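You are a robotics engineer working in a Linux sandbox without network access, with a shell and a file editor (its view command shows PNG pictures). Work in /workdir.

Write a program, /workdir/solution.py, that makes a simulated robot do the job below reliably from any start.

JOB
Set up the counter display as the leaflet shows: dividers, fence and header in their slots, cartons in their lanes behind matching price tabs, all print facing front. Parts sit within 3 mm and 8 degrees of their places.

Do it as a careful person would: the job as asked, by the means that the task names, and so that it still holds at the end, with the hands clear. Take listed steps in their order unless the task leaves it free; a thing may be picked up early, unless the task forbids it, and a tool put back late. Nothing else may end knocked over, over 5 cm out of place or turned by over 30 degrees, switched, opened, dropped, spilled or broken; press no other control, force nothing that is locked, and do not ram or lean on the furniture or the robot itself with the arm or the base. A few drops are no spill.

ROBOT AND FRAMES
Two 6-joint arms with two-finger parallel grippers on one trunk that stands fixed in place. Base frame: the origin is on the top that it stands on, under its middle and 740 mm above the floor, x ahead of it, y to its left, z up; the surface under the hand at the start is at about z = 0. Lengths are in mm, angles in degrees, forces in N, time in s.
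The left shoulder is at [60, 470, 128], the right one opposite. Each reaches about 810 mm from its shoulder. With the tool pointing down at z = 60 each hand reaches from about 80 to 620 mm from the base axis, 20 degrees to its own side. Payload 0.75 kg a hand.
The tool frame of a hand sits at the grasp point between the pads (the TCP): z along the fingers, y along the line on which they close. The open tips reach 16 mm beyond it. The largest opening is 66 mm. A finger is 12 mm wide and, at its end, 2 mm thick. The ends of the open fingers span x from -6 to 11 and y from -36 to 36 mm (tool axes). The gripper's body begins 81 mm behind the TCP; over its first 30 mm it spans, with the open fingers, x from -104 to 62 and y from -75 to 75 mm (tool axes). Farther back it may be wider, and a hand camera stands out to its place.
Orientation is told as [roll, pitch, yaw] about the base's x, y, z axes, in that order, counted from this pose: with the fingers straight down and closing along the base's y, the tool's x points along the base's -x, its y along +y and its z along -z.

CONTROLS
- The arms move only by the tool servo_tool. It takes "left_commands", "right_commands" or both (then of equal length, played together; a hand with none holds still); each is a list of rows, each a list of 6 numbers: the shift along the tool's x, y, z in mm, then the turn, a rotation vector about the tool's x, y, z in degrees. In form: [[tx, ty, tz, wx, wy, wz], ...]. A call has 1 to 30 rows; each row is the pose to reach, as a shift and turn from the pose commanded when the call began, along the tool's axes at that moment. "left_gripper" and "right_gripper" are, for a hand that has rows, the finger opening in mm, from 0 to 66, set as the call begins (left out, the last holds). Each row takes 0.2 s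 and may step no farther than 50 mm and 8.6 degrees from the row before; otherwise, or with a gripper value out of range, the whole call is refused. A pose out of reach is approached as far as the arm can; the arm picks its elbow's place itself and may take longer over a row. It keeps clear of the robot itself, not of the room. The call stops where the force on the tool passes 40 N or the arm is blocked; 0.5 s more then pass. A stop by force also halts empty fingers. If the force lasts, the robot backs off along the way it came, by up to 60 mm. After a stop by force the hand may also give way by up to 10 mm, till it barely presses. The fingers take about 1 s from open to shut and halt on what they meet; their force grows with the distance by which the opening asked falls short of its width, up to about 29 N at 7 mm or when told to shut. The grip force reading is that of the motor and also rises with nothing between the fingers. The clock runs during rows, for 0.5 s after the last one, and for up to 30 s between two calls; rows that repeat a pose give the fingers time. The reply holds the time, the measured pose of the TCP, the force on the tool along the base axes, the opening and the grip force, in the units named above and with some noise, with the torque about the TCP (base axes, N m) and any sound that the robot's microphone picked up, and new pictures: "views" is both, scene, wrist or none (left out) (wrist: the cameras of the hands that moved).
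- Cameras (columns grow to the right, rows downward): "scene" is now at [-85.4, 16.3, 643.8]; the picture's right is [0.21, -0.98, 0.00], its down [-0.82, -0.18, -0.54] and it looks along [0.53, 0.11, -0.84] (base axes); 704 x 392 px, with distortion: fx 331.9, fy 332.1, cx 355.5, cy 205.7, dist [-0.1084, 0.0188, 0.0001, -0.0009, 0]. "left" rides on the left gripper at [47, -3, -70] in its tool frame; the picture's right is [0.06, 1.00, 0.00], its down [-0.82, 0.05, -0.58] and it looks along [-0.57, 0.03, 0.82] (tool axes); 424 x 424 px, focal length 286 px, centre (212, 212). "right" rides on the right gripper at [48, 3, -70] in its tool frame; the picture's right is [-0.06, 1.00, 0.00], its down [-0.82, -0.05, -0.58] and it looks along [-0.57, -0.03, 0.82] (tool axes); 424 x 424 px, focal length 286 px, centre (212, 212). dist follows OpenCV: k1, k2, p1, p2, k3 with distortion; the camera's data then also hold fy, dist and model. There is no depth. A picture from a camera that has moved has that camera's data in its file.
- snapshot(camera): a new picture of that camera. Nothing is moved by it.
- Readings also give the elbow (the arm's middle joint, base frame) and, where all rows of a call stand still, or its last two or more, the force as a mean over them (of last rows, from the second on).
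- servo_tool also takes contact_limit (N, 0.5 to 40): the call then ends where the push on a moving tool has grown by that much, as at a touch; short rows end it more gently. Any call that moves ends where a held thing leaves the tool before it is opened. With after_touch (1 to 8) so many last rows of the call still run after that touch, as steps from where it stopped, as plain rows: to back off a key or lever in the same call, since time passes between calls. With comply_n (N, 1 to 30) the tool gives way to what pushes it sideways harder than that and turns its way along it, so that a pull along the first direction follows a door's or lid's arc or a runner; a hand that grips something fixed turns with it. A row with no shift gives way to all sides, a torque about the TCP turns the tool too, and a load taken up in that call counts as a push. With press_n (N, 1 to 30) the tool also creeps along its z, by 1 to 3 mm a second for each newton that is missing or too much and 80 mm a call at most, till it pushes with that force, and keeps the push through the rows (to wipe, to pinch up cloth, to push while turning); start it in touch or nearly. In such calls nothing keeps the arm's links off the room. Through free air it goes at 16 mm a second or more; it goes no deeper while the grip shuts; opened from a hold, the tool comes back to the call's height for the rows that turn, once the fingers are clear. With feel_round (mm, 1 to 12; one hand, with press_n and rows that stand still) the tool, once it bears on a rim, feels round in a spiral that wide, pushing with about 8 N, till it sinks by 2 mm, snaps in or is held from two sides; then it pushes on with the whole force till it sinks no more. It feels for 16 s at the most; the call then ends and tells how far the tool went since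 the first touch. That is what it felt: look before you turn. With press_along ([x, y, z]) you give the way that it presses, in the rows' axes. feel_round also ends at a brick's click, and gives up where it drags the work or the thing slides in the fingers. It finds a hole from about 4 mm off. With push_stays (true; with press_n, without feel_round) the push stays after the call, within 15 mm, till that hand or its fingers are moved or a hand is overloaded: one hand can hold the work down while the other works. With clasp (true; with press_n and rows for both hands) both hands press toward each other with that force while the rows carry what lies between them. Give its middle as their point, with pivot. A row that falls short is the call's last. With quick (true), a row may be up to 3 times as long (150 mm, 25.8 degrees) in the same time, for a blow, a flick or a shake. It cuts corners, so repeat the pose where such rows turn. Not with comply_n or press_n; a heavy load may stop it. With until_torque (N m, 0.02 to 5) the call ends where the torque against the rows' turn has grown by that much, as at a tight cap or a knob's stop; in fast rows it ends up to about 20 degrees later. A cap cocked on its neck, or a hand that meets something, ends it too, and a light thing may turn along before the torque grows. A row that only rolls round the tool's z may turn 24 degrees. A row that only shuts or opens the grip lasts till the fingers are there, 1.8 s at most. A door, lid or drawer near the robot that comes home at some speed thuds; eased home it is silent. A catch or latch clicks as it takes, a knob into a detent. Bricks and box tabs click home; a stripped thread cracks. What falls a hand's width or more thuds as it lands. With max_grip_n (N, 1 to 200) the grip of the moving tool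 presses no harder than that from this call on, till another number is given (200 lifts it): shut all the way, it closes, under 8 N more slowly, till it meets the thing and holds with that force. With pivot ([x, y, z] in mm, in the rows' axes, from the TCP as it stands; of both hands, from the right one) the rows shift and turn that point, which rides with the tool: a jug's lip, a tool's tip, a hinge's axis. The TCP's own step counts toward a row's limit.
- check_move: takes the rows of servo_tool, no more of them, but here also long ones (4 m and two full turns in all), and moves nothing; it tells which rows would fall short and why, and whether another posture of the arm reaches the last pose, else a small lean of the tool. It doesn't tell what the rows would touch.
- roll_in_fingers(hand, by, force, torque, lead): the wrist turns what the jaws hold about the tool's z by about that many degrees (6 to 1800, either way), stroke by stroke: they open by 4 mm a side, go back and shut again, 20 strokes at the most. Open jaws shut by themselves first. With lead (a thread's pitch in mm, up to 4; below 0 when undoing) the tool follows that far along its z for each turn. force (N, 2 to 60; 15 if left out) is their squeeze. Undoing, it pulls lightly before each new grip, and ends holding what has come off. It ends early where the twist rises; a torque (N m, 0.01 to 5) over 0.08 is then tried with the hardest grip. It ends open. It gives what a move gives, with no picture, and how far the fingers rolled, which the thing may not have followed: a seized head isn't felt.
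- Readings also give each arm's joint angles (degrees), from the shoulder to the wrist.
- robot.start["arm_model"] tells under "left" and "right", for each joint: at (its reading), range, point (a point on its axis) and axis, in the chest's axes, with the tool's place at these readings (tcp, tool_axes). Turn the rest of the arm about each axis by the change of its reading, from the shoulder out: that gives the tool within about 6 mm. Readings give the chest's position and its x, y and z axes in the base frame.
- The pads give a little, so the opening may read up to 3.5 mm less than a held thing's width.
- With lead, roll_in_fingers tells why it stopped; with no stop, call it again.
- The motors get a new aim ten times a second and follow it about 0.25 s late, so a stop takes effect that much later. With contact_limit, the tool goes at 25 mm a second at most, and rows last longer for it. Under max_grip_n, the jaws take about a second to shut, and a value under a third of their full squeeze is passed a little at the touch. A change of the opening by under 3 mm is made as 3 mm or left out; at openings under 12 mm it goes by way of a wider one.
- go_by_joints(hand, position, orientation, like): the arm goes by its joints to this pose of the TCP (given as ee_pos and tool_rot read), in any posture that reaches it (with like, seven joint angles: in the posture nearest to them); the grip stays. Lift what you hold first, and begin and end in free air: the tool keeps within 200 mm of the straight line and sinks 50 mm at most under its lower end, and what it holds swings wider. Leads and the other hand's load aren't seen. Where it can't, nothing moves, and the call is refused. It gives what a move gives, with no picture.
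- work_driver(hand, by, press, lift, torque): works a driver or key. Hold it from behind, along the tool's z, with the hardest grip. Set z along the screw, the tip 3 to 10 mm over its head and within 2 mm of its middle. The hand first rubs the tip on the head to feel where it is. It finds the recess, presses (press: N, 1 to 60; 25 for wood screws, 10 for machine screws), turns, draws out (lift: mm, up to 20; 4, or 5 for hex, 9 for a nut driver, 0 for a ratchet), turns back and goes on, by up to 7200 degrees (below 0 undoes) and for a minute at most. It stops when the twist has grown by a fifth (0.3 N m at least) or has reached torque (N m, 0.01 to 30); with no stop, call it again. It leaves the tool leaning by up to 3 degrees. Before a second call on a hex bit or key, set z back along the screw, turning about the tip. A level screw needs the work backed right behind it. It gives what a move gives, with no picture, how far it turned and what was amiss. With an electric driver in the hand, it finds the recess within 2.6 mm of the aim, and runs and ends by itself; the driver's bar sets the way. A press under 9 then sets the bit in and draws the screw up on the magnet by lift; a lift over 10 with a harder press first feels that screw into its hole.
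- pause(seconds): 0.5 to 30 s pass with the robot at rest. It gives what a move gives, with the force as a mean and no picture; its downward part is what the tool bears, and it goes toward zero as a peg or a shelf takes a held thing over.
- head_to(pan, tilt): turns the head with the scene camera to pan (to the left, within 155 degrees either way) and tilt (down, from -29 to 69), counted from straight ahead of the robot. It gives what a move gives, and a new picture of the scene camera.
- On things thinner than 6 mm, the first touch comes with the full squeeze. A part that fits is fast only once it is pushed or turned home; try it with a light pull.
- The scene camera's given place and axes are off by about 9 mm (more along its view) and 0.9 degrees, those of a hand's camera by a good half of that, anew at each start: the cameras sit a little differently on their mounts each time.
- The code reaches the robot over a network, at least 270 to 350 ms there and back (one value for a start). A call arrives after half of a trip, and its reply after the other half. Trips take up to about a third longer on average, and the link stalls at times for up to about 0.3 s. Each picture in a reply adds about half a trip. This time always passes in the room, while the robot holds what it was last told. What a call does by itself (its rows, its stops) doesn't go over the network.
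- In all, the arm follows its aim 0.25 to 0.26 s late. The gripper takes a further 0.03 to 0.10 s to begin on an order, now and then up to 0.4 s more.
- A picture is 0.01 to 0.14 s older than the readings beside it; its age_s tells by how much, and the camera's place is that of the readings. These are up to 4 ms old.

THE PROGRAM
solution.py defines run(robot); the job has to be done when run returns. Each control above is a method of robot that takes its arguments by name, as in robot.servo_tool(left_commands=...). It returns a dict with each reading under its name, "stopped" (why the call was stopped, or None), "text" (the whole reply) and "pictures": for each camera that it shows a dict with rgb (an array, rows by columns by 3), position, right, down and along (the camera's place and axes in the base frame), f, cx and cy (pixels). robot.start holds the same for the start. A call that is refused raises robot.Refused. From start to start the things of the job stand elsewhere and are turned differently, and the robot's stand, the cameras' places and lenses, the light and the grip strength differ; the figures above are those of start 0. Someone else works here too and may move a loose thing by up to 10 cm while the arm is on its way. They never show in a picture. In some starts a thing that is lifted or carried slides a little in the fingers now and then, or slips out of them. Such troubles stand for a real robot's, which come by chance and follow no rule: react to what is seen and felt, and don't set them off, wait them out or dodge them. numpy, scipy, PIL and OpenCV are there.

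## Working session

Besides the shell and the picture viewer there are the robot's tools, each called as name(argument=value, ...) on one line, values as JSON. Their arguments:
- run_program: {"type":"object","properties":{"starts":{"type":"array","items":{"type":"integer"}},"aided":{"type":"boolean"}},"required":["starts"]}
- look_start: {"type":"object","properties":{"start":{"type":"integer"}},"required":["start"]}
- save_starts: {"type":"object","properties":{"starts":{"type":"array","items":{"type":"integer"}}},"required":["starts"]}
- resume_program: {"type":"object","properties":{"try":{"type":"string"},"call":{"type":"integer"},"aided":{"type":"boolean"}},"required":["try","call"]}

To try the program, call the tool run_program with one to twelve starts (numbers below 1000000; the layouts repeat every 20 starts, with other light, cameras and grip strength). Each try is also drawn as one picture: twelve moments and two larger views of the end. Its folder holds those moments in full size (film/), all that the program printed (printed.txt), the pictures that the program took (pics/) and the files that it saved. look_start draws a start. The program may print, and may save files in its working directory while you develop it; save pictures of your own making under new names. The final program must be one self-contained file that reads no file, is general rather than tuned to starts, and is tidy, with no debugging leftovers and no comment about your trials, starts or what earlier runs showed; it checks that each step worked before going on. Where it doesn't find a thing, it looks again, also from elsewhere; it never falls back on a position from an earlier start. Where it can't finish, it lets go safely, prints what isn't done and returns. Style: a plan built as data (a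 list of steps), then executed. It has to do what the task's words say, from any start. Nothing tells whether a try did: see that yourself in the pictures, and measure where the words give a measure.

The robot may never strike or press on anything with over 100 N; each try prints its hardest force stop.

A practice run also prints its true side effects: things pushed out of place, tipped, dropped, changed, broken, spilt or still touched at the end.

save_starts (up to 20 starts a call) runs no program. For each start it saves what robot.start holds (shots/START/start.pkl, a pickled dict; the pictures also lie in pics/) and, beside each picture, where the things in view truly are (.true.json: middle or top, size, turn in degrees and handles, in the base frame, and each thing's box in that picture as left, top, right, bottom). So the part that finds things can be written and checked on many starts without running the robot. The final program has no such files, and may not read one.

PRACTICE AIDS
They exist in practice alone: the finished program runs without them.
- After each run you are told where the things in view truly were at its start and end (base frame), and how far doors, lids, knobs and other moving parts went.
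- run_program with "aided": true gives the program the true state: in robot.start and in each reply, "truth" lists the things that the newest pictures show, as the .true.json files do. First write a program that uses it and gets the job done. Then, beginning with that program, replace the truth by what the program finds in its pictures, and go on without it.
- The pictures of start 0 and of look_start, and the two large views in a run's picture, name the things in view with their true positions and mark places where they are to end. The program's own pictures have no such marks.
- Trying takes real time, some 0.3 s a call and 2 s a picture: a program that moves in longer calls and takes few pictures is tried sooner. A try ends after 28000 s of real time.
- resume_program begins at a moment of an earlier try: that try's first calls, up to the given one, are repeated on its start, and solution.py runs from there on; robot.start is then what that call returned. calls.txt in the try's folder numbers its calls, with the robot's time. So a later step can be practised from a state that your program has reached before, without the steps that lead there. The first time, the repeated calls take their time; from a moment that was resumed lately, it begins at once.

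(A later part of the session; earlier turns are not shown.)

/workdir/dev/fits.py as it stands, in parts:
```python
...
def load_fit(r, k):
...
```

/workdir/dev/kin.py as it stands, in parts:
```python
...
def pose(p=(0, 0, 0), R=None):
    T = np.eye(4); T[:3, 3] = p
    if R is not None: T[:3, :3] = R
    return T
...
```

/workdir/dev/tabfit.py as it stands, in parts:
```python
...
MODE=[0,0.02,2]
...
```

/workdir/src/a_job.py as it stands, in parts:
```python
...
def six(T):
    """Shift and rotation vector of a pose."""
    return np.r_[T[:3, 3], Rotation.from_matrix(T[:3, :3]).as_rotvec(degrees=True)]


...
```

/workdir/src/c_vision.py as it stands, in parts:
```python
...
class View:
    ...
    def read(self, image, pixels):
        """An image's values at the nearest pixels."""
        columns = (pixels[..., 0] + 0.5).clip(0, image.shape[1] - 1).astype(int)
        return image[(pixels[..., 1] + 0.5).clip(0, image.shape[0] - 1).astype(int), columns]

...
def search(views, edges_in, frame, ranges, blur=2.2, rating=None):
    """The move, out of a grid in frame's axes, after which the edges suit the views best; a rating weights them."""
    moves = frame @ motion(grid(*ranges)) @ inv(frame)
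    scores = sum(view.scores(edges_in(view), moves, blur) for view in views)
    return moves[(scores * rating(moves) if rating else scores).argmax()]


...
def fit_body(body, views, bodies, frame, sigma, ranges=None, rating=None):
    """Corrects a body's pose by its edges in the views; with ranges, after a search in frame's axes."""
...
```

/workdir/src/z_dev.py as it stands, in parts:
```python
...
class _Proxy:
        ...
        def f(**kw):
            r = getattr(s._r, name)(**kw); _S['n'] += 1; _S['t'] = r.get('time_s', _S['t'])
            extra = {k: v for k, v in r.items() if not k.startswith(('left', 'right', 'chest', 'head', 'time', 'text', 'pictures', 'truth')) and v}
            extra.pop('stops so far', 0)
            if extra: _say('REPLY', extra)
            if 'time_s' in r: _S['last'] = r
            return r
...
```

```bash
cd /workdir/dev && cat > tabfit2.py <<'EOF'
src=open('tabfit.py').read().split("kind=sys.argv[1]")[0]
exec(src)
groups={}
for d in sorted(glob.glob('/workdir/runs/016_*')):
    r='16.'+d.split('start')[1]; first=False
    if r in('16.164',): continue
    for line in open(d+'/trace.txt'):
        if 'LEG' in line: first=True
        m=re.search(r'#(\d+) (cam|body) (\w+) (\w+ tab|divider)',line)
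        if m and ' P' not in line:
            name=m[3]
            if name=='measure':
                name='first' if first else 'later'; first=False
            groups.setdefault((name,m[4].split(' ')[-1]),[]).append((r,int(m[1])))
modes=([0,0,1],[2,0.01,1],[2.5,0.03,1],[2,0.05,2],[3,0.02,2])
for g in [('locate','tab'),('first','tab'),('check','tab'),('locate','divider')]:
    cases=groups[g][:40 if g[1]=='divider' else 999]; res=[]
    for r,k in cases:
        d,views,bodies,tg=load_fit(r,k); frame,sigma,ranges=d['args']; row=[]
        for mode in modes:
            MODE[:]=mode
            tg[0].pose=d['before']; f=fit_body(tg[0],views,bodies,frame,sigma,ranges)
            row.append([f.share,*six(inv(frame)@tg[0].pose@inv(d['before'])@frame)])
        res.append(row)
    res=np.array(res); print(g,len(res))
    for i,mode in enumerate(modes):
        diff=norm(res[:,i,1:]-res[:,0,1:],axis=1)
        print('  ',mode,'share %.2f'%res[:,i,0].mean(),np.sort(res[:,i,0])[:5],'std',res[:,i,1:].std(0),[cases[j] for j in np.where(diff>3)[0]][:6])
EOF
python tabfit2.py
```

```text
('locate', 'tab') 104
   [0, 0, 1] share 0.76 [0.24 0.29 0.34 0.37 0.41] std [1.52 2.18 0.12 0.12 0.88 1.85] []
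   [2, 0.01, 1] share 0.66 [0.26 0.29 0.31 0.32 0.35] std [1.35 1.49 0.12 0.11 0.84 1.93] [('16.166', 160)]
   [2.5, 0.03, 1] share 0.68 [0.17 0.26 0.29 0.34 0.35] std [1.35 1.49 0.13 0.12 0.88 1.95] [('16.166', 160)]
   [2, 0.05, 2] share 0.67 [0.24 0.26 0.26 0.29 0.31] std [1.37 1.49 0.13 0.11 0.85 2.01] [('16.166', 160)]
   [3, 0.02, 2] share 0.66 [0.27 0.29 0.32 0.32 0.35] std [1.36 1.49 0.13 0.11 0.85 1.93] [('16.166', 160)]
('first', 'tab') 33
   [0, 0, 1] share 0.60 [0.4  0.42 0.45 0.46 0.47] std [0.9  0.1  1.41 0.09 1.4  0.07] []
   [2, 0.01, 1] share 0.58 [0.4  0.41 0.41 0.42 0.45] std [0.92 0.09 1.3  0.09 0.79 0.06] [('16.160', 144), ('16.169', 128)]
   [2.5, 0.03, 1] share 0.59 [0.4  0.42 0.44 0.45 0.46] std [0.88 0.09 1.3  0.09 0.77 0.07] [('16.160', 144), ('16.169', 128)]
   [2, 0.05, 2] share 0.59 [0.36 0.41 0.43 0.45 0.47] std [0.81 0.09 1.26 0.09 0.65 0.07] [('16.160', 144), ('16.169', 128)]
   [3, 0.02, 2] share 0.59 [0.35 0.42 0.44 0.47 0.48] std [1.02 0.09 1.3  0.09 0.74 0.06] [('16.160', 144), ('16.169', 128)]
('check', 'tab') 33
   [0, 0, 1] share 0.63 [0.42 0.52 0.54 0.54 0.54] std [0.3  0.38 0.49 0.5  0.74 0.42] []
   [2, 0.01, 1] share 0.60 [0.45 0.51 0.52 0.53 0.53] std [0.4  0.54 0.83 0.5  0.73 0.43] [('16.160', 159)]
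   [2.5, 0.03, 1] share 0.61 [0.44 0.52 0.52 0.52 0.53] std [0.39 0.55 0.86 0.53 0.73 0.43] [('16.160', 159)]
   [2, 0.05, 2] share 0.60 [0.43 0.48 0.49 0.53 0.53] std [0.4  0.55 0.85 0.51 0.75 0.44] [('16.160', 159)]
   [3, 0.02, 2] share 0.60 [0.44 0.51 0.52 0.53 0.53] std [0.38 0.54 0.84 0.52 0.74 0.44] [('16.160', 159)]
('locate', 'divider') 40
   [0, 0, 1] share 0.98 [0.92 0.93 0.95 0.95 0.95] std [0.89 1.26 0.15 0.1  0.26 0.28] []
   [2, 0.01, 1] share 0.85 [0.47 0.48 0.49 0.49 0.51] std [0.9  1.29 0.16 0.1  0.26 0.27] []
   [2.5, 0.03, 1] share 0.87 [0.55 0.56 0.57 0.59 0.59] std [0.9  1.29 0.16 0.1  0.26 0.26] []
   [2, 0.05, 2] share 0.85 [0.47 0.49 0.49 0.51 0.51] std [0.89 1.29 0.16 0.1  0.26 0.26] []
   [3, 0.02, 2] share 0.85 [0.47 0.48 0.49 0.52 0.52] std [0.89 1.29 0.16 0.1  0.26 0.26] []
```

```bash
cd /workdir/dev && cat feels2.py; python feels2.py 16 header | cut -c1-170 | head -75
```

```text
from fits import *
import re
num=lambda s: np.array(s.split(),float)
rows=[]
for d in sorted(glob.glob(f'/workdir/runs/{int(sys.argv[1]):03d}_start*')):
    L=open(d+'/trace.txt').read().split('\n')
    for i,l in enumerate(L):
        if ' feel ' not in l: continue
        b=re.findall(r'\[([^\[\]]*)\]',l); off,F=num(b[1]),num(b[2]); n=None; at=None
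        for m in L[i+1:i+14]:
            if 'body measure' in m or 'body face_on' in m: at=num(re.findall(r'\[([^\[\]]*)\]',m)[-1]); n=re.search(r'(?:measure|face_on) (\D+) [P\d]',m)[1]
            elif ' glide ' in m or ' feel ' in m or 'settle' in m: break
        if n and n.split()[-1] in sys.argv[2:]:
            k=[k for k in SURVEY_ORDER if k.name==n.strip(' P')][0]; T=motion(at); p=Part(k,T)
            e=apply(T,p.corners[::2])[:,2].reshape(2,2).max(0)-{DIVIDER:COMB,FENCE:20,HEADER:40}.get(k,CLIP); foot=apply(T,p.half*(0,0,-1))
            print(d[-3:],n[:3],l.split('feel ')[1][0],'off %4.1f %4.1f %4.1f'%tuple(off[:3]),'Fz %4.1f'%F[2],'ends %5.1f %5.1f'%tuple(e),'foot %.1f %.1f yaw %.1f'%(foot[0],foot[1],at[5]), 'rx %.1f'%off[3])
160 hea r off -0.2  1.3  5.7 Fz  0.2 ends  -1.9   0.3 foot 82.7 2.6 yaw 0.1 rx 0.6
160 hea r off  2.5  1.3  7.7 Fz 11.2 ends   1.4   0.1 foot 81.4 0.6 yaw -0.3 rx 1.1
160 hea r off  0.2 -0.7  4.4 Fz  0.6 ends  -3.7  -2.8 foot 82.6 -0.7 yaw 0.1 rx 0.3
160 hea r off  0.9  1.3  7.6 Fz  7.1 ends   1.2   0.1 foot 81.8 0.8 yaw 0.1 rx 1.2
160 hea r off  1.6  1.2  4.5 Fz  0.4 ends  -6.9   0.4 foot 83.2 5.6 yaw -0.4 rx 0.8
160 hea r off -0.7  2.1  4.3 Fz  1.5 ends  -6.2   0.5 foot 81.1 4.8 yaw -0.4 rx 0.7
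160 hea r off -1.6  3.6  6.2 Fz  6.9 ends   1.2  -2.9 foot 81.4 -1.7 yaw -0.2 rx 1.1
160 hea r off  0.3  0.0  3.9 Fz -1.2 ends   4.9   5.5 foot 80.4 0.4 yaw -0.1 rx 0.6
160 hea r off -0.2  2.4  4.5 Fz  5.7 ends   1.2  -5.2 foot 81.8 -1.4 yaw -0.2 rx 0.9
160 hea r off  1.5 -0.5 -0.8 Fz  1.2 ends  -7.3  -8.1 foot 83.0 -0.3 yaw -0.1 rx 0.1
161 hea r off -0.5 -0.1  7.4 Fz -0.4 ends   0.0   1.5 foot 84.3 -0.7 yaw 0.2 rx 0.8
161 hea r off  0.1  2.6  1.9 Fz  3.5 ends   0.7 -11.5 foot 82.3 -5.7 yaw -0.3 rx 0.4
161 hea r off  1.0  0.8  5.4 Fz  2.1 ends   0.2  -3.8 foot 83.2 -1.1 yaw 0.0 rx 0.4
161 hea r off -0.8  3.9  7.5 Fz  9.1 ends   0.4  -0.3 foot 81.9 2.8 yaw 0.1 rx 1.5
161 hea r off -0.8  1.7  3.9 Fz  4.2 ends   0.9  -7.7 foot 82.3 -3.3 yaw -0.4 rx 0.9
161 hea r off -0.1 -0.9  4.3 Fz  0.2 ends  -2.5  -3.3 foot 83.7 0.3 yaw 0.2 rx 0.4
161 hea r off  0.1  2.4  8.0 Fz  7.8 ends   0.6  -0.4 foot 81.8 3.9 yaw -0.4 rx 1.3
161 hea r off  0.5  1.3  7.8 Fz  6.7 ends   0.7  -0.4 foot 82.5 1.9 yaw -0.1 rx 1.1
161 hea r off  4.9 -1.4  4.3 Fz  4.6 ends  -4.5  -1.3 foot 84.5 -0.2 yaw 0.0 rx 0.5
161 hea r off -0.3  2.4  8.1 Fz  7.8 ends   0.4  -0.1 foot 80.9 1.9 yaw -0.3 rx 1.1
161 hea r off  0.3  1.8  5.6 Fz  9.9 ends   0.1  -4.3 foot 82.9 -1.8 yaw -0.4 rx 0.8
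161 hea r off  1.4  0.2 -0.4 Fz  0.1 ends  -9.0  -7.8 foot 83.5 -0.8 yaw -0.1 rx -0.0
163 hea r off  1.5  0.1 -1.0 Fz  0.5 ends  -9.0  -9.9 foot 84.0 -0.8 yaw -0.1 rx -0.3
165 hea r off -0.4  1.2  6.2 Fz  3.8 ends  -3.3   0.4 foot 83.0 3.4 yaw -0.2 rx 0.7
165 hea r off  0.2 -0.4 -4.5 Fz  0.2 ends -11.6 -13.2 foot 82.5 -0.8 yaw -0.1 rx -0.2
166 hea r off  1.7  0.8  2.0 Fz  6.5 ends -11.2   0.9 foot 83.7 8.7 yaw 0.0 rx 0.8
166 hea r off -0.8  2.4  3.7 Fz  2.3 ends  -8.8   0.9 foot 83.1 7.7 yaw -0.4 rx 1.0
166 hea r off -0.4  2.4  4.4 Fz  2.1 ends  -7.4   0.8 foot 82.5 5.1 yaw -0.2 rx 0.8
166 hea r off -0.7  2.0  5.9 Fz  6.2 ends   0.8  -4.1 foot 83.2 -4.5 yaw -0.0 rx 0.8
166 hea r off -0.1 -0.1  8.4 Fz  0.5 ends   0.8   0.7 foot 83.7 -3.3 yaw -0.1 rx 1.0
166 hea r off -0.4  1.6  1.3 Fz  0.7 ends  -7.7  -5.7 foot 82.4 -0.9 yaw -0.2 rx 0.4
167 hea r off  0.2 -1.3 -3.5 Fz  1.0 ends -10.4 -11.7 foot 82.3 -1.1 yaw -0.0 rx -0.3
168 hea r off -1.9  2.1  8.0 Fz  5.8 ends   0.7   0.1 foot 80.0 1.8 yaw 0.2 rx 1.0
168 hea r off -1.3  3.3  1.9 Fz  3.6 ends   0.5 -11.1 foot 81.6 -3.9 yaw -0.3 rx 0.3
168 hea r off  1.0 -1.6 -0.2 Fz  0.0 ends  -6.6  -8.3 foot 82.5 -1.3 yaw 0.4 rx -0.1
169 hea r off  0.7 -1.4  3.7 Fz -0.4 ends  -4.3  -3.4 foot 83.6 0.1 yaw 0.2 rx 0.2
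169 hea r off  0.5  0.4 -2.7 Fz -0.9 ends  -8.8 -11.4 foot 83.6 -0.4 yaw 0.1 rx -0.0
170 hea r off -0.2  0.8  6.5 Fz -1.3 ends  -3.1   0.5 foot 83.2 3.8 yaw 0.3 rx 0.9
170 hea r off  1.4  0.6  1.0 Fz  2.7 ends -14.2   1.0 foot 83.4 10.4 yaw -0.1 rx 0.4
170 hea r off -0.2  1.6  3.5 Fz  0.0 ends  -8.7   0.6 foot 83.5 6.4 yaw 0.2 rx 0.5
170 hea r off -1.0  0.2 -0.8 Fz -2.5 ends  -7.8  -7.6 foot 82.1 -1.9 yaw 0.1 rx -0.0
171 hea r off  1.0  1.4  5.4 Fz  1.2 ends  -2.7  -0.9 foot 84.2 4.2 yaw -0.0 rx 0.5
171 hea r off  0.7 -0.1  4.8 Fz  1.1 ends  -4.1  -1.5 foot 83.8 2.4 yaw 0.1 rx 0.6
171 hea r off -0.3  1.6  6.3 Fz -0.2 ends  -1.3  -0.6 foot 81.7 3.4 yaw 0.2 rx 0.8
171 hea r off -1.2  1.9  5.7 Fz  0.1 ends  -1.3  -1.0 foot 81.1 2.5 yaw 0.2 rx 0.6
171 hea r off -1.7  2.1  0.1 Fz  0.9 ends  -5.1  -9.5 foot 79.4 0.3 yaw 0.0 rx 0.2
171 hea r off  2.2  0.3  6.3 Fz  6.7 ends  -1.5  -1.7 foot 84.0 0.0 yaw -0.6 rx 0.9
171 hea r off -1.9  2.2  0.0 Fz  0.1 ends  -8.6  -7.3 foot 80.2 1.1 yaw 0.5 rx 0.4
171 hea r off  1.5  0.8  5.7 Fz  8.6 ends  -1.8  -1.6 foot 82.8 1.6 yaw -0.5 rx 1.0
171 hea r off  2.4  0.8  6.3 Fz  7.2 ends  -2.3  -1.6 foot 83.7 1.5 yaw -0.4 rx 1.1
171 hea r off  2.8 -0.5  3.0 Fz  7.2 ends  -8.1  -1.3 foot 84.9 3.8 yaw 0.1 rx 0.9
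171 hea r off  2.5  0.6  2.4 Fz  3.0 ends -10.3  -1.0 foot 85.3 4.8 yaw -0.3 rx 0.6
171 hea r off  2.8  1.2  1.9 Fz  1.9 ends -10.3  -0.9 foot 84.9 4.9 yaw 0.3 rx 0.5
171 hea r off  1.0  3.0  2.2 Fz  3.4 ends  -9.6  -0.6 foot 83.3 5.1 yaw 0.1 rx 0.7
171 hea r off -1.0  1.7  6.8 Fz  4.2 ends  -2.4   0.4 foot 82.3 -1.0 yaw 0.0 rx 0.9
171 hea r off  0.8  1.0  1.3 Fz  1.7 ends   8.4   7.5 foot 79.2 0.6 yaw 0.3 rx 0.7
171 hea r off  0.9  0.2  5.3 Fz  1.2 ends  -2.7  -0.0 foot 83.2 2.2 yaw 0.0 rx 0.9
171 hea r off  0.9  1.8  4.4 Fz  4.2 ends  -5.6   0.2 foot 84.1 5.6 yaw 0.2 rx 1.1
171 hea r off -0.3  2.8  3.8 Fz  0.4 ends  -7.6   0.4 foot 83.0 6.8 yaw -0.3 rx 0.8
171 hea r off -0.8  2.9 -2.1 Fz  2.0 ends  -9.2 -10.9 foot 82.4 -0.8 yaw -0.1 rx 0.1
173 hea r off -0.1 -0.3  0.1 Fz -0.4 ends  -8.6  -7.8 foot 82.5 -1.0 yaw -0.1 rx -0.0
```

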